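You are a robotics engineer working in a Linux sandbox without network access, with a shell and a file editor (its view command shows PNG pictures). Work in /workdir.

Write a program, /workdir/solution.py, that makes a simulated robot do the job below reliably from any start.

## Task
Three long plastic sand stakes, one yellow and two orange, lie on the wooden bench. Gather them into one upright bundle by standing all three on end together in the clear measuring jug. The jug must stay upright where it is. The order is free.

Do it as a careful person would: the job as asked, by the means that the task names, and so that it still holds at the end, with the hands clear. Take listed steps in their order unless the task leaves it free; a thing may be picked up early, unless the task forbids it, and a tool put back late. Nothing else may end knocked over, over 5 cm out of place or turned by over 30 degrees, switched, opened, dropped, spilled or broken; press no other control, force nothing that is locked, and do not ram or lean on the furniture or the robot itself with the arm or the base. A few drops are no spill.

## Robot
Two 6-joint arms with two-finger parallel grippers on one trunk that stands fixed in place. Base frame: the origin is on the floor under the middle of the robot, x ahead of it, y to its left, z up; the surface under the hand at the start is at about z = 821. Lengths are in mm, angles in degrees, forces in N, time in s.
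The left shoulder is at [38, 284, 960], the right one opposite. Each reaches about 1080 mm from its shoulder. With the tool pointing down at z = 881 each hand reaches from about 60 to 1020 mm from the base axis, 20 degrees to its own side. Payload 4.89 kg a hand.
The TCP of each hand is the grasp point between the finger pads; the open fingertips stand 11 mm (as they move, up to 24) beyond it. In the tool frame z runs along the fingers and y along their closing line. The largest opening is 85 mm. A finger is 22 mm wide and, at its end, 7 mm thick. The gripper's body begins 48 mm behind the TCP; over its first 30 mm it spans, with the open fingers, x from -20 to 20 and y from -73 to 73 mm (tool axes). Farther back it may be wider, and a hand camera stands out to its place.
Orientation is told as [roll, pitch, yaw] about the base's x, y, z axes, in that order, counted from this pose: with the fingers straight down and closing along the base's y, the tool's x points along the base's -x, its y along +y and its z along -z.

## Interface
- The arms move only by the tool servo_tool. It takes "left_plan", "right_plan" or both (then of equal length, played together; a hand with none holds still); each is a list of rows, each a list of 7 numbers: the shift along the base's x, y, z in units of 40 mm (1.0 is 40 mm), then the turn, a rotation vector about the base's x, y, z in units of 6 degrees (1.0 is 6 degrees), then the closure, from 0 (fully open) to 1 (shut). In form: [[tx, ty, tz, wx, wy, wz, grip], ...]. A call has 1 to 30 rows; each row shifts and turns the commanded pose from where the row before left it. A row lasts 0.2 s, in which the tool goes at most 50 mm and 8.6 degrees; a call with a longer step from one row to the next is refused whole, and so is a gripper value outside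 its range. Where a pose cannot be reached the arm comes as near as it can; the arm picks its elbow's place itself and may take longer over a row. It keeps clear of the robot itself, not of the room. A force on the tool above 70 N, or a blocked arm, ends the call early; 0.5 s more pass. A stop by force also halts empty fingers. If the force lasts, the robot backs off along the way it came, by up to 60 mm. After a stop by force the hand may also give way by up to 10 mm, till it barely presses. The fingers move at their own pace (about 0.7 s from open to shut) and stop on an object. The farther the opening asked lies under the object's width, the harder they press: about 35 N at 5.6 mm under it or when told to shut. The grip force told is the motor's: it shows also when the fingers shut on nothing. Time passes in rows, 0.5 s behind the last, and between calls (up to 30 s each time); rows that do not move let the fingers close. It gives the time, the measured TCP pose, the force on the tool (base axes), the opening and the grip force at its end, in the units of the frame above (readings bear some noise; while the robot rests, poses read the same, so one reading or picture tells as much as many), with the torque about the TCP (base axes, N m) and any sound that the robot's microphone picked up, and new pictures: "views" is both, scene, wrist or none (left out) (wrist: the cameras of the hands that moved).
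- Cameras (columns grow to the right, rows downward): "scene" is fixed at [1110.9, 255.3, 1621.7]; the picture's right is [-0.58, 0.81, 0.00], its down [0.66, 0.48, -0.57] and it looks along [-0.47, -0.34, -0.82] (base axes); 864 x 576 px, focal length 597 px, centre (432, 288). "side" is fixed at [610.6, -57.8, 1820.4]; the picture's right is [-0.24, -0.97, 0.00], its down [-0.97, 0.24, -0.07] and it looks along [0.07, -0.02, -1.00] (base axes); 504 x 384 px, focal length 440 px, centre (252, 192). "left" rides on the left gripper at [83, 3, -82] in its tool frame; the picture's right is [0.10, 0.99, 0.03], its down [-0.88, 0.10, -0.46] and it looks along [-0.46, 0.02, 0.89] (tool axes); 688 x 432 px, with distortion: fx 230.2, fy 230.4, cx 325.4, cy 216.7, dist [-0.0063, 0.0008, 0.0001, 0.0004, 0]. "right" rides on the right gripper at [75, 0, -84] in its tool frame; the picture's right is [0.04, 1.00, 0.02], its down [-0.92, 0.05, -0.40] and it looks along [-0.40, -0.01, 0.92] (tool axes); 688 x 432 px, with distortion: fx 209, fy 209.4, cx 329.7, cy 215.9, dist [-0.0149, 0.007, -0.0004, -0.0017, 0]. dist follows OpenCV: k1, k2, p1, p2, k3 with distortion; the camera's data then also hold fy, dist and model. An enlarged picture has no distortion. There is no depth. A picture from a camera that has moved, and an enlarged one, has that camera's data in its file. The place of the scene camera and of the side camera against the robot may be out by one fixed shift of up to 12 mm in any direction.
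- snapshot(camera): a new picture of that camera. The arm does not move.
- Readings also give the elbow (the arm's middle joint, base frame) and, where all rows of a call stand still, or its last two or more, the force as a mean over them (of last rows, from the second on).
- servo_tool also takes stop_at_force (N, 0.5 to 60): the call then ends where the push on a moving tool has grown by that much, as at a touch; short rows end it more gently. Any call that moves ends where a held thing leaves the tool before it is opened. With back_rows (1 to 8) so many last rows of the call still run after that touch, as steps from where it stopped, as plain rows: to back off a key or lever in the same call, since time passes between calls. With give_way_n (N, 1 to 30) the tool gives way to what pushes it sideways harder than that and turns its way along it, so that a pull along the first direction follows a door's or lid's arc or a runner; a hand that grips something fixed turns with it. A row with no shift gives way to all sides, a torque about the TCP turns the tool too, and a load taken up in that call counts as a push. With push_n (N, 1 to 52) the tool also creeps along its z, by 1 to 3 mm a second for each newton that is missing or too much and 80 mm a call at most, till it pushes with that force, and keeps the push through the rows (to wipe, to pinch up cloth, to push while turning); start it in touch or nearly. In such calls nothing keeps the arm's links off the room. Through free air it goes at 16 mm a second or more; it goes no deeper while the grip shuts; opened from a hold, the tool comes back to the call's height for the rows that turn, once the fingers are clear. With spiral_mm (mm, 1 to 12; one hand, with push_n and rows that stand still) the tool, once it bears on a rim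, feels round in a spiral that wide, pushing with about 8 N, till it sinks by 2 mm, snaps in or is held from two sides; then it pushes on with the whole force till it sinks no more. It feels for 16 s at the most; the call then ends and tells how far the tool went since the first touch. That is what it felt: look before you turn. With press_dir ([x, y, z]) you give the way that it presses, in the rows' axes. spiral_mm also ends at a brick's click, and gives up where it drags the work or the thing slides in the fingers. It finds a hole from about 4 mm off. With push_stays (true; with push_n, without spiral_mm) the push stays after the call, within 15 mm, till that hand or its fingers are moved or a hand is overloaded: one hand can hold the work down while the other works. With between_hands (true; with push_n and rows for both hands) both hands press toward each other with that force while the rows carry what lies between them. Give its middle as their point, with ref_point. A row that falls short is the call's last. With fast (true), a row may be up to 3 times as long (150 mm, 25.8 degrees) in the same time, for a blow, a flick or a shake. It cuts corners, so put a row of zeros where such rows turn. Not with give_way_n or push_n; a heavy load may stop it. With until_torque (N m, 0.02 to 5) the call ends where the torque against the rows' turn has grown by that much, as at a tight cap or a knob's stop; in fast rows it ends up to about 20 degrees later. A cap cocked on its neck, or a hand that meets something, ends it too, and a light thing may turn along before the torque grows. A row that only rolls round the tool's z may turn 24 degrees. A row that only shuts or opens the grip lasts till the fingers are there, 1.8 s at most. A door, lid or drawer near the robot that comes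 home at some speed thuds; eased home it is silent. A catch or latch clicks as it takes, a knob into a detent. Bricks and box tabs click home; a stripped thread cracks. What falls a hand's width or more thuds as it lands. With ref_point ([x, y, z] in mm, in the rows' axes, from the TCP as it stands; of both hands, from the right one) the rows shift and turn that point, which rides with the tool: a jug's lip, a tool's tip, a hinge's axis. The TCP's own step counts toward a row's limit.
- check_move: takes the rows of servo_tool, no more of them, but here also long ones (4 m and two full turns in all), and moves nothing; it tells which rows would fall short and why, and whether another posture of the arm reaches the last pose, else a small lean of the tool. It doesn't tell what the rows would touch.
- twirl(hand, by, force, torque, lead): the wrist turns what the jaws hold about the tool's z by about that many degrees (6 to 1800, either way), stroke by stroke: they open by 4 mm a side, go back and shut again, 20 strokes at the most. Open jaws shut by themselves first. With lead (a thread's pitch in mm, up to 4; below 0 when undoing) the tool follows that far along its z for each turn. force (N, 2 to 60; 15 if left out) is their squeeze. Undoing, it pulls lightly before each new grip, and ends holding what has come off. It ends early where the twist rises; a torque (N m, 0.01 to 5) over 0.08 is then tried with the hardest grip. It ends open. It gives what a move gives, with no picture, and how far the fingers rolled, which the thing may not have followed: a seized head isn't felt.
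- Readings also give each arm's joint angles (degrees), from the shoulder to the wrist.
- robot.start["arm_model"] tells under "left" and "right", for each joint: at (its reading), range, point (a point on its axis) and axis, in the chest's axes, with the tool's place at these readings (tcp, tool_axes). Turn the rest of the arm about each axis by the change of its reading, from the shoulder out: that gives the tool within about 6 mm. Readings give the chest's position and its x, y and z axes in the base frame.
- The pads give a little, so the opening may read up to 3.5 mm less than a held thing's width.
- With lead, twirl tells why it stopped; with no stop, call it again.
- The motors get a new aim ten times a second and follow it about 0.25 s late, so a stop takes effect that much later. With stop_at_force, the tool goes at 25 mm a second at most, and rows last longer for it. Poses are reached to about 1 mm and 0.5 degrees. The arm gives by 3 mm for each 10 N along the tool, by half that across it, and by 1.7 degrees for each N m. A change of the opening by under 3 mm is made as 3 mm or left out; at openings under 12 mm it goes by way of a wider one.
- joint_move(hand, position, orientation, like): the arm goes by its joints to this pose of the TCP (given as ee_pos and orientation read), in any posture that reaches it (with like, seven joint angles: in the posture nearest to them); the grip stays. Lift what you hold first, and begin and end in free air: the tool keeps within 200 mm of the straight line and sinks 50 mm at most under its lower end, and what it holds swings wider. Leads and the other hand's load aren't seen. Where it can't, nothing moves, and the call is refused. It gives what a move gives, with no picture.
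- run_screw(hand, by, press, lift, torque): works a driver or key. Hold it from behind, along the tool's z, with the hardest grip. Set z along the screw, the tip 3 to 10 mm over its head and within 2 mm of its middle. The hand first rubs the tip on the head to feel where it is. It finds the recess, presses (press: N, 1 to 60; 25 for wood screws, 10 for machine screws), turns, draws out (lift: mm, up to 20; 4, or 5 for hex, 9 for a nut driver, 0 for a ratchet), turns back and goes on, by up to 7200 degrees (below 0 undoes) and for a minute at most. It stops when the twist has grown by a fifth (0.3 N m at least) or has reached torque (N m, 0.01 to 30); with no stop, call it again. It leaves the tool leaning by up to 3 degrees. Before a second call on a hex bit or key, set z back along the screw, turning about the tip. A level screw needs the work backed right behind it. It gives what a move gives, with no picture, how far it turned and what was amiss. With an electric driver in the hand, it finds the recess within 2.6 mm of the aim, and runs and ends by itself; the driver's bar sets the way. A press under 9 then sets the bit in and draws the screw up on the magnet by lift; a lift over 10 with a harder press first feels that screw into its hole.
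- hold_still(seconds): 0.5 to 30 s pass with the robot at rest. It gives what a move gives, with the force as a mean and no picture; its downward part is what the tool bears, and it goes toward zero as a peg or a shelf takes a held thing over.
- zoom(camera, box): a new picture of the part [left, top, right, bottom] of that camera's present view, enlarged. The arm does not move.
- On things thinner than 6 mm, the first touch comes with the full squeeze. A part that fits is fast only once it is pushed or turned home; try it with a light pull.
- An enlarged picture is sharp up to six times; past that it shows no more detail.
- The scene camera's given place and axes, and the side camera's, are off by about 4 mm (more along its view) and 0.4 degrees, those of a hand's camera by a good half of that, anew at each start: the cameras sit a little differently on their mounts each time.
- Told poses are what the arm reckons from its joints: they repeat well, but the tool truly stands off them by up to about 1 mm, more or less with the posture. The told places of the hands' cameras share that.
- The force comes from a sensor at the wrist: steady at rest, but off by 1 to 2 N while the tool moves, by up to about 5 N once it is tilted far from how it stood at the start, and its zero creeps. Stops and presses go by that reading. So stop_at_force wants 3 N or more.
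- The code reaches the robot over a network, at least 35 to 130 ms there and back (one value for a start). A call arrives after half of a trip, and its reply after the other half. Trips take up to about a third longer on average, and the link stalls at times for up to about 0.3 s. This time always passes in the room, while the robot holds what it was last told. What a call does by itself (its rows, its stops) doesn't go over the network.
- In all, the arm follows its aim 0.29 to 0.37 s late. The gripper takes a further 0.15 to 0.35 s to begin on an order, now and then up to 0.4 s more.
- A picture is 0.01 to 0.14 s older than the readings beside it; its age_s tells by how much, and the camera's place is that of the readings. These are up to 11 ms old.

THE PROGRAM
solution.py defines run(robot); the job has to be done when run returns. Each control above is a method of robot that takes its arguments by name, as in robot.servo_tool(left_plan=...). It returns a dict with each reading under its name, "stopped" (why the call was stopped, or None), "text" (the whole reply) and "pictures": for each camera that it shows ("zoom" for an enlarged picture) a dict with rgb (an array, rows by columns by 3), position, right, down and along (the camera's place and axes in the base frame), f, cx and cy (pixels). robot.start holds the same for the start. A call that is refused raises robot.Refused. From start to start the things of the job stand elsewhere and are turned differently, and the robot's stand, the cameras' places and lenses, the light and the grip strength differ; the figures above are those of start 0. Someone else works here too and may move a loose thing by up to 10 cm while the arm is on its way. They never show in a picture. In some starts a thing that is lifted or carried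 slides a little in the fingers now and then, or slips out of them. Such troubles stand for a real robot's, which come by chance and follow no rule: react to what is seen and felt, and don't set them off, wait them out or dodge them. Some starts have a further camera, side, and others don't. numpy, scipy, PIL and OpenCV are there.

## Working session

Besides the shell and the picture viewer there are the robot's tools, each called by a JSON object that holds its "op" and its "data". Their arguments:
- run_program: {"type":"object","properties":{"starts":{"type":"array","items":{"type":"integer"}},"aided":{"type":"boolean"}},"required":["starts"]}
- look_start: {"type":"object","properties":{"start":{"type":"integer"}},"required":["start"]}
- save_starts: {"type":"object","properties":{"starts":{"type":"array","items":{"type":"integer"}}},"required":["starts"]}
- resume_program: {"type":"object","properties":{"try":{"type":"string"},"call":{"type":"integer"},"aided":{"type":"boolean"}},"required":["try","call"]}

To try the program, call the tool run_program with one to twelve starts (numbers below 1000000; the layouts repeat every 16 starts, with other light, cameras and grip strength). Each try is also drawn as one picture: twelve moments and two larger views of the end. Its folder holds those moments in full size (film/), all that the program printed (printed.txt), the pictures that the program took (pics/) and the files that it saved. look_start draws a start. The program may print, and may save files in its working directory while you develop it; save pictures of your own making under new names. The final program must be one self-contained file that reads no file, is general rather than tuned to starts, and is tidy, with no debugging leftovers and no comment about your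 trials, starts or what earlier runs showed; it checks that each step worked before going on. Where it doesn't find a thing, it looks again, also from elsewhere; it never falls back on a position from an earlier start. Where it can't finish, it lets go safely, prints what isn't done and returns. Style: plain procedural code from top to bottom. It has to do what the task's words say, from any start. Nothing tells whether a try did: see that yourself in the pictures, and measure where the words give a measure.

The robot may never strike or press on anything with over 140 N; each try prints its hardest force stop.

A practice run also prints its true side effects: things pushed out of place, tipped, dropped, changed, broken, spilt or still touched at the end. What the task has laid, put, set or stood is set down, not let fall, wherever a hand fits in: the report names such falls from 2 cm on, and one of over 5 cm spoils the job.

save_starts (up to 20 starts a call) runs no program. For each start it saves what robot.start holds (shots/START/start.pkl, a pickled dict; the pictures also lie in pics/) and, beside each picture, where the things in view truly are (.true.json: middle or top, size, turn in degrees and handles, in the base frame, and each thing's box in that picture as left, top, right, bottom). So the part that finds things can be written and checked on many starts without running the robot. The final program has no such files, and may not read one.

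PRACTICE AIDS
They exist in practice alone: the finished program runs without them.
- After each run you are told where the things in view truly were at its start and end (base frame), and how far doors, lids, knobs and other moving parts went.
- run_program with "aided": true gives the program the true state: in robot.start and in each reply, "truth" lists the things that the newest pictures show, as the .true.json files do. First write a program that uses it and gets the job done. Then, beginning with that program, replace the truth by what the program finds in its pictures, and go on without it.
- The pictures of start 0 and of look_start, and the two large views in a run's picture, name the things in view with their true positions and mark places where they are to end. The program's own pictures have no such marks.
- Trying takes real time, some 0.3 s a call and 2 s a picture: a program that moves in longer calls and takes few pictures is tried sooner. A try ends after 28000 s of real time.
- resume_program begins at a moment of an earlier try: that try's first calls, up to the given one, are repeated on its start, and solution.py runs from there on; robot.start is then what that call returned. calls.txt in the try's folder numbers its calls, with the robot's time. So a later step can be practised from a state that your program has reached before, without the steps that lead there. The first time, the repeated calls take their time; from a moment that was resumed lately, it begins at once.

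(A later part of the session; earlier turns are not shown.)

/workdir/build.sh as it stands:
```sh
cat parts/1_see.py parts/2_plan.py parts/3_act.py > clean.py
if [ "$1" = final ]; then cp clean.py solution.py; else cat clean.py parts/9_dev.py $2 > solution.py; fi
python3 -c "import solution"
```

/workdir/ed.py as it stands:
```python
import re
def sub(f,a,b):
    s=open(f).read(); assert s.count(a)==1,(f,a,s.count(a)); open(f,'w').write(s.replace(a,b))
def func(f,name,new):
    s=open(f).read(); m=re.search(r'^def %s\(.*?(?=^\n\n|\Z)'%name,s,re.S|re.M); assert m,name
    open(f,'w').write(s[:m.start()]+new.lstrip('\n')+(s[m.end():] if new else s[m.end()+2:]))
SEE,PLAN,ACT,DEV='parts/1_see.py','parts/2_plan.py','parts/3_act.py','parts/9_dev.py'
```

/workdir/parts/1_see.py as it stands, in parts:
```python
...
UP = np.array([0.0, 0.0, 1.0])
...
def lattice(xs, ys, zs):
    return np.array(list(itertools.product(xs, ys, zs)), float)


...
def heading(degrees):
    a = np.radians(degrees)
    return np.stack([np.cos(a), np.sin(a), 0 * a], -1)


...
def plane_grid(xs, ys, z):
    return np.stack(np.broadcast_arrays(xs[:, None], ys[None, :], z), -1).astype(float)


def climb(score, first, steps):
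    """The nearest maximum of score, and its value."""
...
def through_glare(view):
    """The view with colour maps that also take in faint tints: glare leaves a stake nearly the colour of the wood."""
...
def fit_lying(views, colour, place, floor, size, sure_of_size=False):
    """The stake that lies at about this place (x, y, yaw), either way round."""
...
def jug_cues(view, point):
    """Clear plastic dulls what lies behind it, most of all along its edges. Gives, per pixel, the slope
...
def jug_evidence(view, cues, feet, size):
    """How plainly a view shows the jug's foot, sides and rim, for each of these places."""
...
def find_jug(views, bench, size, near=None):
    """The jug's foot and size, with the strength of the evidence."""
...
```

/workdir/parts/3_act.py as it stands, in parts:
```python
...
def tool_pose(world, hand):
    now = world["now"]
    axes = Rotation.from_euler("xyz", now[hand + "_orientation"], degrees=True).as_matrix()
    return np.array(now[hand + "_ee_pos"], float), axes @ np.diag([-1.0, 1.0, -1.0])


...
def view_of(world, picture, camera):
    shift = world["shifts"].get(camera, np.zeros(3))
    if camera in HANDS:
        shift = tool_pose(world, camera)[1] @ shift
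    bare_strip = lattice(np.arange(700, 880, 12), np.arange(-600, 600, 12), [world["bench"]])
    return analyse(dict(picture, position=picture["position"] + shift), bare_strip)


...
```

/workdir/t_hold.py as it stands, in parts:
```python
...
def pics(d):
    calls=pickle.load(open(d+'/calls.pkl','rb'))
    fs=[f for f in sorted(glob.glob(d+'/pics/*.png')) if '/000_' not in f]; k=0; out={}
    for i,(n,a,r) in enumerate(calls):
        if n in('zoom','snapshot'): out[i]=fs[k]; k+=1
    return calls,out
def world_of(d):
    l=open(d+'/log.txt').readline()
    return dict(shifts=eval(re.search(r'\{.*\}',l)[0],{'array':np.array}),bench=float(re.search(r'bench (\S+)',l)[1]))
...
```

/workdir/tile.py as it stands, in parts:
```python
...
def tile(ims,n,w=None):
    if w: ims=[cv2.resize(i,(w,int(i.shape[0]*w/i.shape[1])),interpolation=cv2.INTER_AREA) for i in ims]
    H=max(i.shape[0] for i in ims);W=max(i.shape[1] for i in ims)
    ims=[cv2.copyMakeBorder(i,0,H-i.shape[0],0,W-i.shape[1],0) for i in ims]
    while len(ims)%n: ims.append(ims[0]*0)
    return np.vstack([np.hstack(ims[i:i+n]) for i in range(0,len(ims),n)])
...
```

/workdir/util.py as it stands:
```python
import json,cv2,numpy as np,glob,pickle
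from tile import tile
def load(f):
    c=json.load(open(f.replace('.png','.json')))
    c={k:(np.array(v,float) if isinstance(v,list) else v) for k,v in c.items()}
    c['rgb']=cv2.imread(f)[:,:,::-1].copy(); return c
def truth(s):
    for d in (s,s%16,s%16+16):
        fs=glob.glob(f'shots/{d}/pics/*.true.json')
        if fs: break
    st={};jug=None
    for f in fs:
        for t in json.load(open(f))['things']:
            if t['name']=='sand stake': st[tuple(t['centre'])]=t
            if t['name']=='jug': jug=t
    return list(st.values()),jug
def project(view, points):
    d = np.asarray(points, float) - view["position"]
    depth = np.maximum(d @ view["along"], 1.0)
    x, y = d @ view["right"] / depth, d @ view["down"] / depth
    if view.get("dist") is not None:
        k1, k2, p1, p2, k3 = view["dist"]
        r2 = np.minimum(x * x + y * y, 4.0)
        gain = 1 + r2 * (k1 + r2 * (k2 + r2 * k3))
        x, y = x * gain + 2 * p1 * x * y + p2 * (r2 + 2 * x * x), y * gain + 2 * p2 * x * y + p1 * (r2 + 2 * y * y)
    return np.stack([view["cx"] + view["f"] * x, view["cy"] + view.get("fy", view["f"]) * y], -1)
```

```bash
cd /workdir && cat > lg.sh <<'E'
# compact log: lg.sh folder
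grep -v "find_jug\|survey\|calibrate" $1/log.txt | awk '/check_jug True/{skip=1;next} /TRUE/{if(skip){skip=0;next}} {skip=0;print}' | sed 's/ lean90.0//; s/ ([0-9.]*)$//; s/stake\[/[/g; s/\.0 t/ t/g; s/ tNone//; s/, /,/g; s/; the commanded pose is now the measured one//; s/array//g' | cut -c1-200
E
sh lg.sh runs/017_start5 | grep -v "fit_lying.*m0.[56]"
```

```text
[16 13s] fit_lying yellow mid[ 779.8 -367.9  907. ] yaw46 s1.036 m0.94
[16 13s] fit_lying orange mid[766.1 198.1 904.7] yaw5 s0.983 m0.94
[16 13s] fit_lying orange mid[745.9 309.1 905.8] yaw34 s0.997 m0.93
[23 27s] plan_next right [ 779.8 -367.9   45.7] (-152,0,17) cost 6.7/8.6 
[27 36s] fit_lying yellow mid[ 793.  -359.4  903.6] yaw45 s1.127 m0.99
[29 44s] feel_down True [740.6,-411.1,918.1] F[-0.6,-0.5,1.2]
[29 44s] fit_lying yellow mid[ 793.4 -359.1  903.4] yaw45 s1.135 m0.99
[33 49s] SOUND ['heard: thud']
[33 54s] move SHORT stopped in row 22 (right hand): the held thing left the tool [('right',([ 746.7,-193.2,1281.8]),([ 749.5, -98. ,1257.1]),0.0)]
     TRUE [728,-298,902] y154 t126 jug[757,14,899] y-21 [766,199,903] y5 t0 [746,308,903] y34 t0
[33 54s] carry FAILED
     TRUE [728,-298,902] y154 t126 jug[757,14,899] y-21 [766,199,903] y5 t0 [746,308,903] y34 t0
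[41 60s] fit_lying yellow mid[ 724.4 -302.7  908.6] yaw153 s1.085 m0.88
[41 60s] fit_lying orange mid[759.2 196.5 904.5] yaw6 s1.076 m0.82
[41 60s] fit_lying orange mid[741.2 305.5 904.9] yaw34 s1.076 m0.86
[50 73s] plan_next right [ 724.4 -302.7  153.1] (-152,180,17) cost 7.3/7.7 
[53 80s] fit_lying yellow mid[ 718.1 -297.2  903. ] yaw153 s1.079 m0.95
[55 87s] feel_down True [781.2,-329.6,918.1] F[-0.3,0.4,1.3]
[55 87s] fit_lying yellow mid[ 718.8 -297.5  902.9] yaw153 s1.076 m0.95
[57 90s] move SHORT stopped in row 2 (right hand): the force on the tool passed its limit at 70 N (the readings are from after the stop) [('right',([ 783.1,-329.8, 930.3]),0,7.2)]
     TRUE [728,-299,905] y155 t105 jug[757,14,899] y-21 [766,199,903] y5 t0 [746,308,903] y34 t0
[64 97s] measure_hold d[ 3.6  0.  -3.6] pitch -0.0 gap 5.6 yellow mid[ 774.6  -97.5 1205.5] yaw151 lean2.0 s1.076 m0.76
     TRUE [775,-93,1211] y-180 t90 jug[757,14,899] y-21 [766,199,903] y5 t0 [746,308,903] y34 t0
[68 97s] plan_release cost 0.3 yaw 0
[71 113s] feel_down True [742.8,-4.7,1064.4] F[0.7,-2.3,-0.8]
[75 113s] lower_into_jug True cost 0.3 dz -9.0
     TRUE [767,0,1001] y-148 t91 jug[757,14,899] y-21 [766,199,903] y5 t0 [746,308,903] y34 t0
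[86 129s] plan_next left [759.2 196.5   5.5] (-152,0,17) cost 6.7/9.5 
[90 140s] fit_lying orange mid[769.7 197.8 902.7] yaw5 s1.045 m0.97
[92 147s] feel_down True [700.8,192.0,919.1] F[0.8,-0.2,1.5]
[92 147s] fit_lying orange mid[769.7 197.8 903.5] yaw5 s1.039 m0.97
[95 153s] pick_up FAILED
     TRUE [766,-1,1001] y105 t90 jug[757,14,899] y-21 [789,120,903] y12 t0 [746,308,903] y34 t0
[104 166s] fit_lying orange mid[785.7 118.1 905.2] yaw12 s1.059 m0.83
[104 166s] fit_lying orange mid[743.1 306.9 905.3] yaw34 s1.062 m0.87
[113 177s] plan_next left [743.1 306.9  34. ] (-152,0,17) cost 6.4/8.9 
[116 185s] fit_lying orange mid[747.5 307.8 902.5] yaw34 s1.023 m0.96
[118 192s] feel_down True [691.0,270.7,919.1] F[0.3,0.6,1.5]
[118 192s] fit_lying orange mid[747.8 307.9 903.3] yaw34 s1.015 m0.97
[122 199s] move SHORT stopped in row 4 (left hand): the held thing left the tool [('left',([ 691.5, 269.9,1092.2]),([ 748. , 169. ,1313.6]),0.0)]
     TRUE [766,-1,1001] y105 t90 jug[757,14,899] y-21 [789,120,903] y12 t0 [743,305,903] y33 t0
[122 199s] carry FAILED
     TRUE [766,-1,1001] y105 t90 jug[757,14,899] y-21 [789,120,903] y12 t0 [743,305,903] y33 t0
[131 209s] fit_lying orange mid[787.4 118.9 905.3] yaw12 s1.019 m0.90
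[131 209s] fit_lying orange mid[742.2 304.8 905.7] yaw34 s1.026 m0.91
[140 218s] plan_next right [742.2 304.8  33.5] (-152,180,17) cost 10.7/13.6 
[143 225s] fit_lying orange mid[741.9 302.2 903.2] yaw33 s1.003 m0.96
[145 232s] feel_down True [686.2,265.6,917.8] F[-0.7,-0.9,1.7]
[145 232s] fit_lying orange mid[741.9 302.3 901.9] yaw33 s0.999 m0.97
[155 246s] measure_hold d[ 3.9  0.  14.1] pitch 5.7 gap 4.0 orange mid[ 775.9  -90.1 1233.8] yaw12 lean3.8 s0.999 m0.85
     TRUE [766,-1,1001] y105 t90 jug[757,14,899] y-21 [789,120,903] y12 t0 [777,-93,1234] y10 t94
[159 246s] plan_release cost 0.2 yaw 0
[162 261s] feel_down True [746.2,29.9,1070.6] F[0.5,-2.1,-0.7]
[166 261s] lower_into_jug True cost 0.2 dz 3.6
     TRUE [766,-1,1001] y-157 t90 jug[757,14,899] y-21 [789,120,903] y12 t0 [769,28,1001] y-177 t89
[177 278s] plan_next left [787.4 118.9  12.3] (-30,0,17) cost 8.4/8.4 LAY
[181 290s] fit_lying orange mid[788.1 117.7 902.2] yaw12 s1.036 m0.98
[183 297s] feel_down True [844.9,129.7,918.8] F[0.8,-0.3,1.5]
[183 297s] fit_lying orange mid[787.9 117.7 903.3] yaw12 s1.039 m0.98
[189 317s] move SHORT stopped in row 2 (left hand): the force on the tool changed by as much as was asked; the commanded pose now lies on the row's line,as far along as the tool got [('left',([848.9,1
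     TRUE [766,-1,1001] y159 t90 jug[757,14,899] y-21 [823,160,911] y-60 t4 [767,27,1001] y-173 t90
[190 319s] lay_down done
[199 329s] fit_lying orange mid[820.6 159.5 903.7] yaw-59 s1.013 m0.89
[208 338s] plan_next left [820.6 159.5 301.4] (-152,0,17) cost 7.5/9.6 
[212 348s] fit_lying orange mid[824.3 158.3 903.1] yaw-58 s1.015 m0.98
[214 355s] feel_down True [789.8,215.4,918.8] F[1.0,-0.7,1.8]
[214 355s] fit_lying orange mid[824.6 157.9 903.1] yaw-58 s1.010 m0.98
[223 367s] measure_hold d[ 2.7  0.  -1.8] pitch 0.6 gap 4.0 orange mid[ 735.1  143.2 1227.2] yaw-176 lean2.2 s1.010 m0.82
     TRUE [766,-1,1001] y159 t90 jug[757,14,899] y-21 [736,141,1230] y-174 t88 [767,27,1001] y-173 t90
[227 367s] plan_release cost 0.5 yaw 0
[230 384s] feel_down True [720.4,13.3,1066.5] F[3.1,-2.5,1.4]
[234 384s] lower_into_jug True cost 0.5 dz -2.0
     TRUE [766,-1,1001] y-169 t90 jug[757,14,899] y-21 [742,11,1001] y-172 t89 [767,27,1001] y-168 t90
```

```bash
cd /workdir && ls runs | tr '\n' ' '; echo; grep -c "left the tool" runs/*/log.txt | tr '\n' ' '; echo; for s in 1 3 4; do sh lg.sh runs/017_start$s | grep -B4 -A1 "left the tool" ; echo; done
```

```text
002_start1 004_start1 005_start0 005_start1 005_start2 005_start3 005_start4 005_start5 005_start6 005_start7 006_start0 006_start1 007_start1 008_start1 009_start1 010_start1 011_start1 012_start1 013_start1 014_start1 015_start0 015_start1 015_start2 016_start0 016_start1 016_start13 017_start0 017_start1 017_start2 017_start3 017_start4 017_start5 017_start6 017_start7 
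runs/006_start0/log.txt:3 runs/006_start1/log.txt:1 runs/009_start1/log.txt:0 runs/010_start1/log.txt:0 runs/011_start1/log.txt:0 runs/012_start1/log.txt:0 runs/013_start1/log.txt:0 runs/014_start1/log.txt:0 runs/015_start0/log.txt:2 runs/015_start1/log.txt:2 runs/015_start2/log.txt:0 runs/016_start0/log.txt:0 runs/016_start1/log.txt:1 runs/016_start13/log.txt:0 runs/017_start0/log.txt:0 runs/017_start1/log.txt:1 runs/017_start2/log.txt:0 runs/017_start3/log.txt:2 runs/017_start4/log.txt:1 runs/017_start5/log.txt:2 runs/017_start6/log.txt:0 runs/017_start7/log.txt:0 
[23 26s] plan_next left [678.3 237.5 264.9] (-152,180,17) cost 6.4/7.5 
[26 31s] fit_lying orange mid[683.2 245.7 862.6] yaw-95 s0.940 m0.98
[28 39s] feel_down True [689.3,308.6,875.6] F[0.1,-0.8,0.9]
[28 39s] fit_lying orange mid[683.  242.5 859.4] yaw-95 s0.959 m0.98
[31 44s] move SHORT stopped in row 4 (left hand): the held thing left the tool [('left',([688.9,305.8,922.1]),([689. ,305.8,922.5]),0.0)]
     TRUE [784,-425,859] y148 t0 jug[742,-150,855] y136 [775,208,859] y-100 t0 [689,244,859] y-101 t0

[85 124s] fit_lying yellow mid[ 811.8 -278.6  836.9] yaw118 s0.938 m0.97
[87 131s] feel_down True [841.5,-333.5,853.4] F[-0.6,0.1,1.0]
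[87 131s] fit_lying yellow mid[ 811.9 -278.6  837. ] yaw118 s0.937 m0.97
[91 137s] SOUND ['heard: thud']
[91 142s] move SHORT stopped in row 23 (right hand): the held thing left the tool [('right',([ 816.1, -91.6,1203.9]),([ 815.8, -90.6,1204.1]),0.0)]
     TRUE [790,-33,903] y-58 t137 jug[823,63,833] y-161 [789,262,837] y133 t0 [831,79,927] y-165 t90
--
[169 261s] plan_next right [ 797.4 -255.3  299.2] (-152,0,17) cost 7.5/13.9 
[172 270s] fit_lying yellow mid[ 802.2 -256.1  837.1] yaw-61 s0.987 m0.97
[174 277s] feel_down True [770.4,-198.0,853.6] F[0.2,-0.2,1.0]
[174 277s] fit_lying yellow mid[ 802.3 -256.8  837.5] yaw-61 s0.978 m0.97
[177 282s] move SHORT stopped in row 4 (right hand): the held thing left the tool [('right',([ 770.2,-200.1, 900.1]),([ 770.4,-200.1, 900. ]),0.0)]
     TRUE [801,-258,837] y-61 t180 jug[823,63,833] y-161 [832,46,927] y31 t90 [831,79,927] y-173 t90

[23 27s] plan_next right [ 655.9 -400.2  259.6] (-152,0,17) cost 6.2/7.6 
[26 32s] fit_lying yellow mid[ 660.7 -401.6  843.5] yaw-100 s0.951 m0.99
[28 39s] feel_down True [671.3,-339.3,860.6] F[0.2,-0.3,0.9]
[28 39s] fit_lying yellow mid[ 660.6 -401.3  844.4] yaw-100 s0.949 m0.98
[32 46s] move SHORT stopped in row 8 (right hand): the held thing left the tool [('right',([ 684.1,-339.4,1115.7]),([ 822.3,-351.7,1176.8]),0.0)]
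     TRUE [659,-376,844] y-140 t0 jug[831,-205,841] y169 [747,-56,844] y-18 t0 [734,184,844] y-51 t0
```

```bash
cd /workdir && cat > t_hover3.py <<'E'
# hover fits against the truth, with pictures of the worst
import sys
from t_hold import *
def hover_cases(d):
    calls,fs=pics(d); w=world_of(d); size=truth(int(d.split('start')[1]))[0][0]['size'][0]/200
    for i,(n,a,r) in enumerate(calls):
        if n=='servo_tool': w['now']=r
        if [c[0] for c in calls[i:i+4]]==['servo_tool','snapshot','zoom','servo_tool']:
            h=calls[i+1][1]['camera']; tool=S.tool_pose(w,h); v=S.view_of(w,load(fs[i+2]),h)
            ts=[t for t in calls[i+1][2].get('truth',[]) if t['name']=='sand stake']
            if ts: yield fs[i+2],v,min(ts,key=lambda t:np.linalg.norm(t['centre']-tool[0])),size
if __name__=='__main__':
  ims=[]
  for d in sys.argv[1:]:
    for f,v,t,size in hover_cases(d):
        b=truth(int(d.split('start')[1]))[0][0]['foot_top_z'][0]
        r=max((S.fit_lying([v],c,np.array([*t['centre'][:2],t['yaw']])+(4,4,1),b,size*.98) for c in ('yellow','orange')),key=lambda r:r['match'])
        e=(r['place']-[*t['centre'][:2],0])*(1,1,0)@r['pose'][1]
        print(f[5:],r['colour'],'err',e[:2],'size %.3f m %.2f'%(r['size']/size,r['match']),'tilt',t['tilt'])
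        if abs(r['size']/size-1)>.035 or abs(e[1])>3 or t['tilt']>5:
            g=S.through_glare(v); m=np.dstack([v[r['colour']],g[r['colour']],g['wood']*.4])
            ims+= [cv2.resize(x,(320,240),interpolation=cv2.INTER_AREA) for x in (v['rgb'][...,::-1],(m*255).astype(np.uint8))]
  cv2.imwrite('v/h.png',tile(ims[:20],4))
E
python3 t_hover3.py runs/017_start*
```

```text
017_start0/pics/028_zoom.png yellow err [1.7 1.5] size 1.038 m 0.98 tilt 0
017_start0/pics/069_zoom.png orange err [ 1.  -2.6] size 1.007 m 0.98 tilt 0
017_start0/pics/098_zoom.png orange err [ 0.6 -2.9] size 1.004 m 0.98 tilt 0
017_start0/pics/162_zoom.png orange err [ 0.7 -1.9] size 1.008 m 0.97 tilt 0
017_start1/pics/027_zoom.png orange err [-1.2 -2.1] size 0.997 m 0.98 tilt 0
017_start1/pics/057_zoom.png orange err [ 0.7 -1. ] size 0.999 m 0.97 tilt 0
017_start1/pics/098_zoom.png orange err [ 0.9 -1.9] size 1.005 m 0.98 tilt 0
017_start1/pics/172_zoom.png yellow err [ 0.9 -1.8] size 0.976 m 0.93 tilt 0
017_start2/pics/028_zoom.png orange err [ 1.8 -0.7] size 0.996 m 0.98 tilt 0
017_start2/pics/051_zoom.png orange err [ 1.6 -1.2] size 0.991 m 0.98 tilt 0
017_start2/pics/091_zoom.png orange err [ 0.7 -1.9] size 1.000 m 0.98 tilt 0
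017_start2/pics/131_zoom.png yellow err [-1.4 -1.7] size 1.034 m 0.98 tilt 0
017_start2/pics/162_zoom.png yellow err [-0.1 -1.5] size 1.028 m 0.97 tilt 0
017_start3/pics/028_zoom.png orange err [ 1.7 -1.1] size 1.008 m 0.98 tilt 0
017_start3/pics/057_zoom.png orange err [ 1.5 -1.2] size 1.013 m 0.98 tilt 0
017_start3/pics/098_zoom.png yellow err [ 0.5 -2.4] size 0.997 m 0.96 tilt 0
017_start3/pics/125_zoom.png orange err [ 2.4 -0.8] size 1.009 m 0.98 tilt 0
017_start3/pics/164_zoom.png yellow err [-5.9  2.5] size 1.077 m 0.96 tilt 180
017_start3/pics/195_zoom.png yellow err [-1.6  1.3] size 1.036 m 0.97 tilt 180
017_start3/pics/221_zoom.png yellow err [-1.2  0.9] size 1.045 m 0.98 tilt 180
017_start4/pics/028_zoom.png yellow err [ 0.7 -0.3] size 1.004 m 0.99 tilt 0
017_start4/pics/058_zoom.png yellow err [-0.1 -0.9] size 1.009 m 0.98 tilt 0
017_start4/pics/099_zoom.png orange err [-1.1 -1.4] size 0.987 m 0.98 tilt 0
017_start4/pics/141_zoom.png orange err [ 1.8 -0.5] size 0.989 m 0.98 tilt 0
017_start5/pics/029_zoom.png yellow err [ 6.5 -1. ] size 1.073 m 0.99 tilt 0
017_start5/pics/061_zoom.png yellow err [6.4 3.9] size 1.032 m 0.96 tilt 126
017_start5/pics/104_zoom.png orange err [ 4.3 -1.5] size 1.015 m 0.97 tilt 0
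017_start5/pics/133_zoom.png orange err [ 1.1 -0.9] size 0.996 m 0.96 tilt 0
017_start5/pics/162_zoom.png orange err [-2.8 -1.7] size 0.974 m 0.97 tilt 0
017_start5/pics/204_zoom.png orange err [-1.4 -2. ] size 1.010 m 0.98 tilt 0
017_start5/pics/237_zoom.png orange err [ 1.2 -1.5] size 0.991 m 0.98 tilt 0
017_start6/pics/029_zoom.png orange err [ 1.4 -2.1] size 0.997 m 0.97 tilt 0
017_start6/pics/071_zoom.png yellow err [ 1.3 -2.3] size 1.032 m 0.98 tilt 0
017_start6/pics/112_zoom.png orange err [ 1.5 -2.3] size 0.993 m 0.97 tilt 0
017_start7/pics/032_zoom.png orange err [ 2.  -1.6] size 0.991 m 0.98 tilt 0
017_start7/pics/066_zoom.png orange err [ 1.8 -1. ] size 0.995 m 0.98 tilt 0
017_start7/pics/109_zoom.png orange err [ 2.2 -1.1] size 0.989 m 0.98 tilt 0
017_start7/pics/149_zoom.png yellow err [12.9 -0.9] size 1.119 m 0.97 tilt 0
017_start7/pics/171_zoom.png yellow err [13.1 -0.7] size 1.116 m 0.97 tilt 0
```

View /workdir/v/h.png

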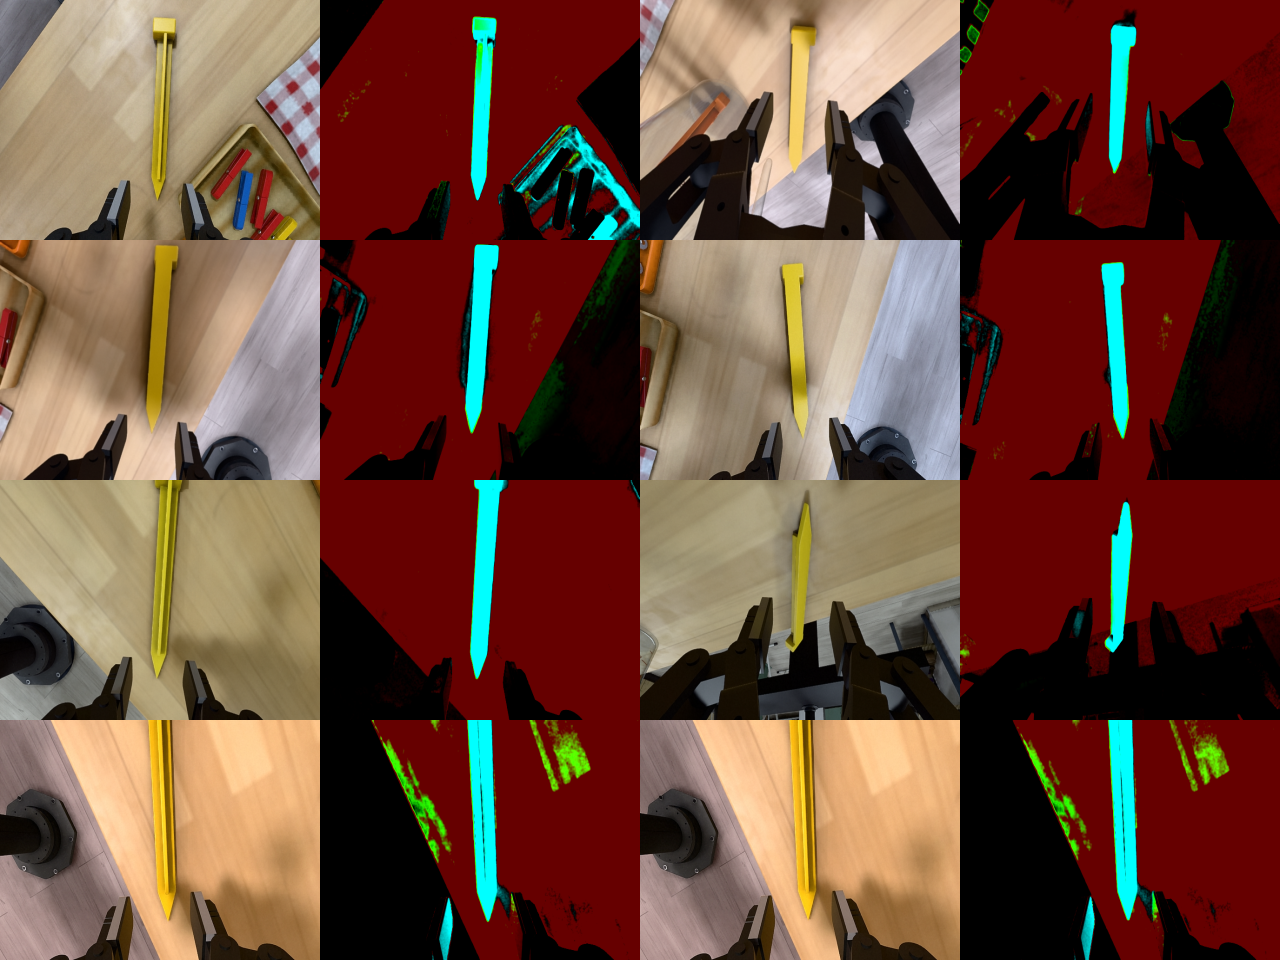

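```bash
cd /workdir && sh lg.sh runs/017_start3 | grep -v "fit_lying.*m0.[56]" | sed -n '/^\[91 /,/^\[177 /p'
```

```text
[91 137s] SOUND ['heard: thud']
[91 142s] move SHORT stopped in row 23 (right hand): the held thing left the tool [('right',([ 816.1, -91.6,1203.9]),([ 815.8, -90.6,1204.1]),0.0)]
     TRUE [790,-33,903] y-58 t137 jug[823,63,833] y-161 [789,262,837] y133 t0 [831,79,927] y-165 t90
[91 142s] carry FAILED
     TRUE [790,-33,903] y-58 t137 jug[823,63,833] y-161 [789,262,837] y133 t0 [831,79,927] y-165 t90
[99 152s] fit_lying yellow mid[750.3 -33.7 846.9] yaw-47 s0.948 m0.95
[99 152s] fit_lying orange mid[784.6 263.1 838.2] yaw133 s0.942 m0.92
[106 161s] plan_next left [784.6 263.1 133.2] (-152,0,17) cost 8.0/9.1 
[109 167s] fit_lying orange mid[788.1 264.2 837.2] yaw133 s0.954 m0.98
[111 174s] feel_down True [831.9,218.4,853.4] F[-0.1,0.0,1.8]
[111 174s] fit_lying orange mid[788.1 264.2 837.2] yaw133 s0.954 m0.98
[120 185s] measure_hold d[-0.5  0.   5.6] pitch -2.7 gap 4.0 orange mid[ 837.4  170.4 1134.4] yaw13 lean1.5 s0.954 m0.85
     TRUE [754,-34,837] y-46 t180 jug[823,63,833] y-161 [839,169,1138] y20 t92 [831,79,927] y-169 t90
[124 185s] plan_release cost 0.4 yaw 0
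[127 202s] feel_down True [812.7,46.7,990.9] F[-1.9,-1.8,0.2]
[131 202s] lower_into_jug True cost 0.4 dz -3.9
     TRUE [754,-34,837] y-46 t180 jug[823,63,833] y-161 [835,45,928] y173 t89 [831,79,927] y176 t90
[141 214s] plan_next right [750.3 -33.7 313.5] (-30,0,0) cost 12.4/12.4 LAY
[144 222s] fit_lying yellow mid[751.5 -27.8 837.7] yaw-46 s1.020 m0.96
[146 229s] feel_down True [795.1,-73.7,851.1] F[0.4,0.8,1.0]
[146 229s] fit_lying yellow mid[751.2 -27.3 837.5] yaw-46 s1.025 m0.95
[152 243s] feel_down True [829.3,-310.4,862.8] F[0.1,0.3,1.9]
[153 245s] lay_down done
[162 256s] fit_lying yellow mid[ 797.4 -255.3  845.4] yaw-61 s0.991 m0.88
[169 261s] plan_next right [ 797.4 -255.3  299.2] (-152,0,17) cost 7.5/13.9 
[172 270s] fit_lying yellow mid[ 802.2 -256.1  837.1] yaw-61 s0.987 m0.97
[174 277s] feel_down True [770.4,-198.0,853.6] F[0.2,-0.2,1.0]
[174 277s] fit_lying yellow mid[ 802.3 -256.8  837.5] yaw-61 s0.978 m0.97
[177 282s] move SHORT stopped in row 4 (right hand): the held thing left the tool [('right',([ 770.2,-200.1, 900.1]),([ 770.4,-200.1, 900. ]),0.0)]
```

```bash
cd /workdir && for s in 0 1; do sh lg.sh runs/017_start$s | grep -B6 -A1 "lower_into_jug False" | cut -c1-170; echo; done; grep -h "lower_into_jug\|plan_next\|find_standing" runs/017_start[2467]/log.txt | cut -c1-120
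```

```text
[96 138s] measure_hold d[ 0.3  0.  -0.4] pitch -0.0 gap 3.5 orange mid[ 909.9   85.5 1133.8] yaw167 lean1.6 s0.937 m0.80
     TRUE [901,-85,919] y-3 t92 jug[893,-62,826] y-180 [910,84,1134] y164 t88 [706,171,829] y-100 t0
[100 138s] find_standing yellow mid[914.6 -86.6 918.3] yaw-45 lean6.9 s0.944 m0.37
[100 138s] plan_release cost 0.3 yaw 0
[102 149s] move SHORT stopped in row 7 (left hand): the force on the tool changed by as much as was asked; the commanded pose now lies on the row's line,as far along as t
     TRUE [897,-85,919] y-1 t95 jug[893,-62,826] y-180 [961,-109,932] y-176 t89 [706,171,829] y-100 t0
[106 149s] lower_into_jug False cost 0.3 dz 12.9
     TRUE [897,-85,919] y-1 t95 jug[893,-62,826] y-180 [961,-109,932] y-176 t89 [706,171,829] y-100 t0

[87 127s] feel_down True [699.4,314.8,875.9] F[0.0,-0.8,0.6]
[87 127s] fit_lying orange mid[687.  243.8 859.8] yaw-101 s0.969 m0.98
[96 138s] measure_hold d[-2.6  0.  -2.6] pitch 0.0 gap 4.0 orange mid[ 753.7  -41.2 1169. ] yaw-173 lean0.9 s0.969 m0.81
     TRUE [784,-425,859] y148 t0 jug[742,-150,855] y136 [745,-129,951] y-166 t90 [755,-43,1165] y-176 t89
[100 138s] plan_release cost 0.3 yaw 0
[103 153s] feel_down True [728.1,-164.1,1028.2] F[-2.1,-0.7,0.8]
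[107 153s] lower_into_jug False cost 0.3 dz 7.0
     TRUE [784,-425,859] y148 t0 jug[742,-150,855] y136 [745,-129,951] y178 t90 [749,-166,951] y173 t88
[113 160s] measure_hold d[3.8 0.  1.1] pitch 0.4 gap 4.0 orange mid[ 747.7  -42.9 1166.4] yaw-173 lean1.9 s0.969 m0.82
     TRUE [784,-425,859] y148 t0 jug[742,-150,855] y136 [745,-129,951] y-165 t90 [749,-45,1162] y-173 t88
[117 160s] plan_release cost 0.3 yaw 0
[120 174s] feel_down True [728.1,-164.6,1033.0] F[-1.2,-0.6,0.5]
[124 174s] lower_into_jug False cost 0.3 dz 8.2
     TRUE [784,-425,859] y148 t0 jug[742,-150,855] y136 [745,-129,951] y-161 t90 [750,-167,951] y-176 t88
--
[156 220s] feel_down True [835.4,-456.0,874.4] F[-0.3,0.0,1.8]
[156 220s] fit_lying yellow mid[ 783.8 -422.8  858.6] yaw148 s0.944 m0.93
[165 230s] measure_hold d[ 1.2  0.  -2.2] pitch -0.1 gap 4.0 yellow mid[ 709.7 -267.9 1168.9] yaw110 lean3.3 s0.944 m0.65
     TRUE [711,-271,1169] y109 t88 jug[742,-150,855] y136 [745,-129,951] y-160 t90 [747,-166,951] y-180 t90
[169 230s] plan_release cost 6.6 yaw -15
[172 244s] feel_down True [701.0,-138.0,1016.1] F[0.4,-5.2,1.5]
[176 244s] lower_into_jug False cost 6.6 dz 8.4
     TRUE [720,-145,951] y165 t88 jug[742,-150,855] y136 [745,-129,951] y-134 t90 [747,-166,951] y-57 t90

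[23 27s] plan_next left [764.7 306.3 261.4] (-152, 0, 17) cost 8.7/9.6  (0.7)
[43 59s] plan_next left [753.1 394.1 262.7] (-152, 0, 17) cost 7.1/8.0  (0.7)
[68 101s] lower_into_jug True cost 0.2 dz 0.3
[78 113s] plan_next left [865.  369.8 100.7] (-152, 0, 17) cost 8.3/10.0  (1.0)
[103 155s] lower_into_jug True cost 0.4 dz 1.9
[113 166s] plan_next right [ 716.3 -293.6  277.3] (-30, 0, -17) cost 46.7/46.7 LAY (2.2)
[141 216s] plan_next right [ 839.7 -350.   329. ] (-152, 0, 17) cost 7.4/11.2  (1.8)
[166 263s] lower_into_jug True cost 0.6 dz -2.2
[23 27s] plan_next right [ 655.9 -400.2  259.6] (-152, 0, 17) cost 6.2/7.6  (0.6)
[48 64s] plan_next right [ 651.6 -378.   219.6] (-152, 0, 17) cost 8.0/8.8  (0.6)
[73 102s] lower_into_jug True cost 0.3 dz 0.2
[83 112s] plan_next right [745.  -59.1 341.9] (-152, 180, 10) cost 16.3/21.4  (0.6)
[108 152s] lower_into_jug True cost 2.4 dz 3.6
[119 168s] plan_next left [731.8 181.2 309. ] (-152, 0, 10) cost 29.9/34.9  (0.5)
[146 212s] lower_into_jug True cost 3.1 dz -0.9
[23 25s] plan_next left [778.1 218.5 340.6] (-152, 0, 17) cost 6.9/9.4  (1.3)
[50 68s] lower_into_jug True cost 0.1 dz 2.0
[60 78s] plan_next right [725.3  -9.2  76.3] (-152, 180, 17) cost 10.3/12.6  (2.8)
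[85 119s] lower_into_jug True cost 0.4 dz -0.2
[96 134s] plan_next left [701.9 379.1  81. ] (-152, 0, 17) cost 17.9/22.4  (1.5)
[121 174s] lower_into_jug True cost 0.8 dz 0.6
[25 30s] plan_next left [796.2 377.  320.4] (-152, 0, 17) cost 6.8/8.7  (0.8)
[52 77s] plan_next left [842.8 464.1 311.4] (-152, 0, 17) cost 7.4/9.1  (0.8)
[79 122s] lower_into_jug True cost 0.4 dz -1.4
[89 133s] plan_next left [794.4 203.5   4.1] (-152, 0, 17) cost 7.0/9.9  (1.1)
[116 181s] lower_into_jug True cost 0.4 dz -1.2
[126 192s] plan_next right [ 716.8 -340.2   68.3] (-152, 0, 17) cost 22.0/23.7  (1.0)
[147 219s] plan_next right [ 716.2 -339.6   68.5] (-152, 0, 17) cost 21.3/23.5  (1.0)
[172 268s] lower_into_jug True cost 0.2 dz -13.6
```

```bash
cd /workdir && grep -h "find_jug" runs/017_start0/log.txt | cut -c1-90 | head -12; cat > t_jug2.py <<'E'
# jug evidence at the true place against the best elsewhere, for every check of a run
import sys
from t_hold import *
def jug_cases(d):
    calls,fs=pics(d); w=world_of(d)
    i=0; run=[]
    for i,(n,a,r) in enumerate(calls+[('servo_tool',0,0)]):
        if n=='zoom': run.append((a['camera'],fs[i]))
        if n=='servo_tool':
            if len(run)>1:
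                run=run[-2:] if len(run)==4 else run
                yield i,w,[S.view_of(w,load(f),c) for c,f in run]
            run=[]; w['now']=r
if __name__=='__main__':
  for d in sys.argv[1:]:
    st,jug=truth(int(d.split('start')[1])); size=st[0]['size'][0]/200; o=''
    for i,w,views in jug_cases(d):
        t=np.array([*jug['top'][:2],w['bench']])
        j=S.find_jug(views,w['bench'],size,t)
        o+=' %d:%dv e%.0f s%.2f l%.2f|'%(i,len(views),np.linalg.norm(j['foot']-t),j['strength'],j.get('lead',0))
    print(d,o)
E
python3 t_jug2.py runs/017_start[04567]
```

```text
[16 12s] find_jug [886.5 -62.5 820.9] s0.950 str0.35 lead1.55 (2.7)
[23 25s] find_jug [895.  -68.6 820.9] s0.974 str0.31 lead1.25 (0.3)
[41 50s] find_jug [895.4 -68.6 820.9] s0.972 str0.30 lead1.15 (0.2)
[48 64s] find_jug [899.2 -71.9 820.9] s0.963 str0.27 lead1.07 (0.2)
[58 74s] find_jug [894.8 -68.6 820.9] s0.974 str0.26 lead1.17 (0.3)
[82 112s] find_jug [894.2 -67.9 820.9] s0.974 str0.26 lead1.20 (0.3)
[100 138s] find_jug [ 950.5 -122.4  820.9] s0.929 str0.29 lead1.07 (0.2)
[106 149s] find_jug [ 951.8 -119.5  820.9] s0.918 str0.33 lead1.22 (0.2)
[116 155s] find_jug [892.3 -68.9 820.9] s0.931 str0.30 lead1.06 (0.2)
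[123 168s] find_jug [891.9 -68.8 820.9] s0.925 str0.32 lead1.12 (0.2)
[141 188s] find_jug [893.4 -64.3 820.9] s0.920 str0.32 lead1.49 (0.3)
[159 214s] find_jug [882.9 -63.3 820.9] s0.926 str0.25 lead1.03 (0.2)
runs/017_start0  23:3v e4 s0.34 l2.06| 41:2v e4 s0.33 l1.85| 48:2v e4 s0.35 l1.36| 58:3v e3 s0.32 l1.45| 82:3v e3 s0.31 l1.55| 100:2v e10 s0.26 l1.31| 106:2v e82 s0.33 l1.08| 116:2v e7 s0.29 l1.10| 123:2v e7 s0.32 l1.21| 141:3v e2 s0.32 l1.57| 159:2v e10 s0.26 l1.26| 166:2v e10 s0.25 l1.18| 176:3v e3 s0.32 l1.60|
runs/017_start4  23:3v e2 s0.48 l2.13| 48:3v e2 s0.49 l2.23| 66:2v e2 s0.39 l1.52| 73:2v e3 s0.39 l1.35| 83:3v e4 s0.43 l2.09| 101:2v e4 s0.47 l1.38| 108:2v e3 s0.39 l1.49| 119:3v e3 s0.39 l1.91| 139:2v e3 s0.33 l1.35| 146:2v e8 s0.49 l1.29| 156:3v e3 s0.40 l1.96|
runs/017_start5  23:3v e2 s0.57 l3.26| 50:3v e2 s0.56 l3.12| 68:2v e3 s0.56 l2.25| 75:2v e3 s0.49 l1.74| 86:3v e2 s0.51 l2.97| 113:3v e2 s0.51 l2.72| 140:3v e2 s0.52 l2.68| 159:2v e3 s0.55 l2.33| 166:2v e4 s0.59 l2.46| 177:3v e2 s0.50 l2.77| 208:3v e2 s0.52 l2.75| 227:2v e4 s0.62 l2.71| 234:2v e3 s0.59 l2.33| 244:3v e2 s0.52 l2.57|
runs/017_start6  23:3v e2 s0.26 l2.04| 43:2v e8 s0.39 l1.85| 50:2v e8 s0.43 l1.34| 60:3v e5 s0.31 l1.66| 78:2v e8 s0.37 l1.69| 85:2v e9 s0.54 l1.76| 96:3v e8 s0.31 l1.75| 114:2v e8 s0.44 l1.56| 121:2v e8 s0.47 l1.44| 131:3v e8 s0.32 l1.64|
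runs/017_start7  25:3v e7 s0.45 l2.81| 52:3v e7 s0.46 l3.00| 72:2v e8 s0.56 l2.69| 79:2v e8 s0.55 l2.05| 89:3v e7 s0.41 l2.73| 109:2v e8 s0.48 l1.97| 116:2v e8 s0.58 l2.61| 126:3v e7 s0.38 l2.52| 147:3v e7 s0.38 l2.67| 165:2v e7 s0.46 l2.49| 172:2v e5 s0.41 l2.40| 183:3v e7 s0.40 l2.46|
```

```bash
cd /workdir
cat > t_jug3.py <<'E'
import sys
from t_jug2 import *
def surveys(d,w):
    calls,fs=pics(d); out=[]
    for i,(n,a,r) in enumerate(calls):
        if n=='servo_tool': w['now']=r
        if n=='zoom': break
        if n=='snapshot': out.append((a['camera'],S.view_of(w,load(fs[i]),a['camera'])))
    return out[:6],out[6:12]
for d in sys.argv[1:]:
    st,jug=truth(int(d.split('start')[1])); size=st[0]['size'][0]/200; tb=st[0]['foot_top_z'][0]
    i,w,z=next(jug_cases(d)); t=np.array([*jug['top'][:2],w['bench']])
    a,b=surveys(d,dict(w)); a,b=[v for c,v in a],[v for c,v in b]
    o=''
    for name,views,bench in (('3',z,w['bench']),('hands',z[:2],w['bench']),('6',b,w['bench']),('9',z+b,w['bench']),('2z+4',z[:2]*2+[b[k] for k in (0,1,3,4)],w['bench']),('hands tb',z[:2],tb)):
        j=S.find_jug(views,bench,size,t); o+=' %s %s %.2f|'%(name,(j['foot']-t)[:2],j['size']/size)
    print(d[5:],'db %.1f'%(w['bench']-tb),o)
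E
python3 t_jug3.py runs/017_start* runs/016_start13
```

```text
017_start0 db -0.1  3 [ 0.7 -3.6] 0.98| hands [-0.6 -2.4] 0.99| 6 [-6.5 -0.5] 1.02| 9 [ 1.7 -3.8] 0.99| 2z+4 [-0.7 -2. ] 0.99| hands tb [-0.5 -2.5] 0.99|
017_start1 db 3.7  3 [-1.6 -1.4] 0.98| hands [-0.7 -0.8] 0.98| 6 [-4.3  0.1] 0.99| 9 [-3.4 -0.7] 0.99| 2z+4 [-1.7 -0.5] 0.98| hands tb [-0.5  1.4] 0.99|
017_start2 db 1.0  3 [-0.8  0. ] 1.00| hands [ 0.9 -0. ] 0.99| 6 [-1.8 -0.2] 1.00| 9 [-1.2 -0.1] 1.00| 2z+4 [ 0.3 -0. ] 1.00| hands tb [ 0.6 -0. ] 1.00|
017_start3 db -2.5  3 [-0.6  0.4] 1.00| hands [-0.3  0.9] 1.00| 6 [-1.8 -0.2] 1.01| 9 [-1.3 -0.1] 1.01| 2z+4 [-0.8  0.6] 1.00| hands tb [-0.8  0.2] 0.99|
017_start4 db -0.5  3 [-2.1  0.2] 1.00| hands [-2.3 -0.2] 1.00| 6 [-1.5  0.2] 0.95| 9 [-1.6  0.6] 0.99| 2z+4 [-2.2 -0.3] 1.00| hands tb [-2.2 -0.1] 1.00|
017_start5 db 0.0  3 [-2.  -0.3] 0.99| hands [-0.1 -0.1] 0.99| 6 [-2.4  1.4] 1.01| 9 [-2.1  0.3] 0.99| 2z+4 [-0.6  0. ] 0.99| hands tb [-0.1 -0.1] 0.99|
017_start6 db 3.2  3 [-0.4  2.1] 0.99| hands [-10.   -7.3] 1.00| 6 [-8.4 -1. ] 1.01| 9 [-8.4 -0.8] 1.01| 2z+4 [-0.9  0.8] 0.99| hands tb [-2.1  0.7] 0.99|
017_start7 db 0.2  3 [-2.5 -6.6] 0.98| hands [-0.9 -6.5] 0.98| 6 [-2.6  0.1] 1.01| 9 [-2.2 -5.5] 0.98| 2z+4 [ 2.7 -1.4] 0.98| hands tb [-0.7 -6.5] 0.98|
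016_start13 db 2.0  3 [-0.4 -0.9] 0.98| hands [ 1.  -1.1] 0.98| 6 [-3.2 -2.3] 1.00| 9 [-2.7 -2.6] 1.00| 2z+4 [-0.  -1.1] 0.98| hands tb [ 0.7 -1. ] 0.99|
```

```bash
cd /workdir && python3 - <<'E'
from ed import *
func(SEE,'find_jug','''
def find_jug(views, middle, spans, size):
    """The likeliest jug within these spans of a point on the bench: its foot, its size and the strength of the evidence."""
    bench = middle[2]
    grid = plane_grid(*(centre + np.arange(-span, span + 1, 4.0) for centre, span in zip(middle, spans)), bench)
    cues = [jug_cues(view, middle + 70 * UP) for view in views]
    votes = sum(ndimage.maximum_filter(jug_evidence(view, cue, grid, size).reshape(grid.shape[:2]), 3)
                for view, cue in zip(views, cues))

    def score(v):
        seen = [jug_evidence(view, cue, np.array([v[0], v[1], bench]), v[2])[0] for view, cue in zip(views, cues)]
        return np.mean(seen) - 5 * (v[2] - size) ** 2
    first = grid[np.unravel_index(votes.argmax(), votes.shape)]
    first = max(lattice(first[0] + np.arange(-6, 7, 3), first[1] + np.arange(-6, 7, 3), size + np.array([-0.02, 0, 0.02])), key=score)
    values, strength = climb(score, first, (3, 3, 0.02))
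    return {"foot": np.array([*values[:2], bench]), "size": values[2], "strength": strength}
''')
E
sh build.sh; cat > t_jug4.py <<'E'
import sys
from t_jug2 import *
rng=np.random.default_rng(0)
for d in sys.argv[1:]:
    st,jug=truth(int(d.split('start')[1])); size=st[0]['size'][0]/200; T=[];F=[]
    for i,w,views in list(jug_cases(d))[:9]:
        t=np.array([*jug['top'][:2],w['bench']])
        best=S.find_jug(views,t,(128,128),size)['strength']; here=S.find_jug(views,t,(4,4),size)['strength']
        T.append((here,here/best))
        for k in range(3):
            f=S.find_jug(views,t+S.heading(rng.uniform(0,360))*rng.uniform(30,100),(4,4),size)['strength']; F.append((f,f/best))
    print(d[5:],'true min %.2f ratio %.2f'%tuple(np.min(T,0)),' false p50 %.2f %.2f'%tuple(np.median(F,0)),'p90 %.2f %.2f'%tuple(np.percentile(F,90,axis=0)),'max %.2f %.2f'%tuple(np.max(F,0)))
E
export OMP_NUM_THREADS=1; python3 t_jug4.py runs/017_start[0-3] & python3 t_jug4.py runs/017_start[4-7]; wait
```

```text
017_start0 true min 0.29 ratio 0.90  false p50 0.13 0.40 p90 0.17 0.52 max 0.21 0.65
017_start1 true min 0.40 ratio 1.00  false p50 0.11 0.24 p90 0.22 0.45 max 0.23 0.55
017_start2 true min 0.68 ratio 1.00  false p50 0.11 0.14 p90 0.16 0.22 max 0.17 0.24
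017_start3 true min 0.60 ratio 1.00  false p50 0.08 0.13 p90 0.19 0.31 max 0.65 1.01
017_start4 true min 0.33 ratio 0.77  false p50 0.12 0.27 p90 0.17 0.43 max 0.20 0.50
017_start5 true min 0.49 ratio 1.00  false p50 0.08 0.13 p90 0.14 0.27 max 0.18 0.32
017_start6 true min 0.30 ratio 0.78  false p50 0.11 0.29 p90 0.20 0.49 max 0.24 0.59
017_start7 true min 0.38 ratio 1.00  false p50 0.10 0.20 p90 0.14 0.30 max 0.19 0.34
```

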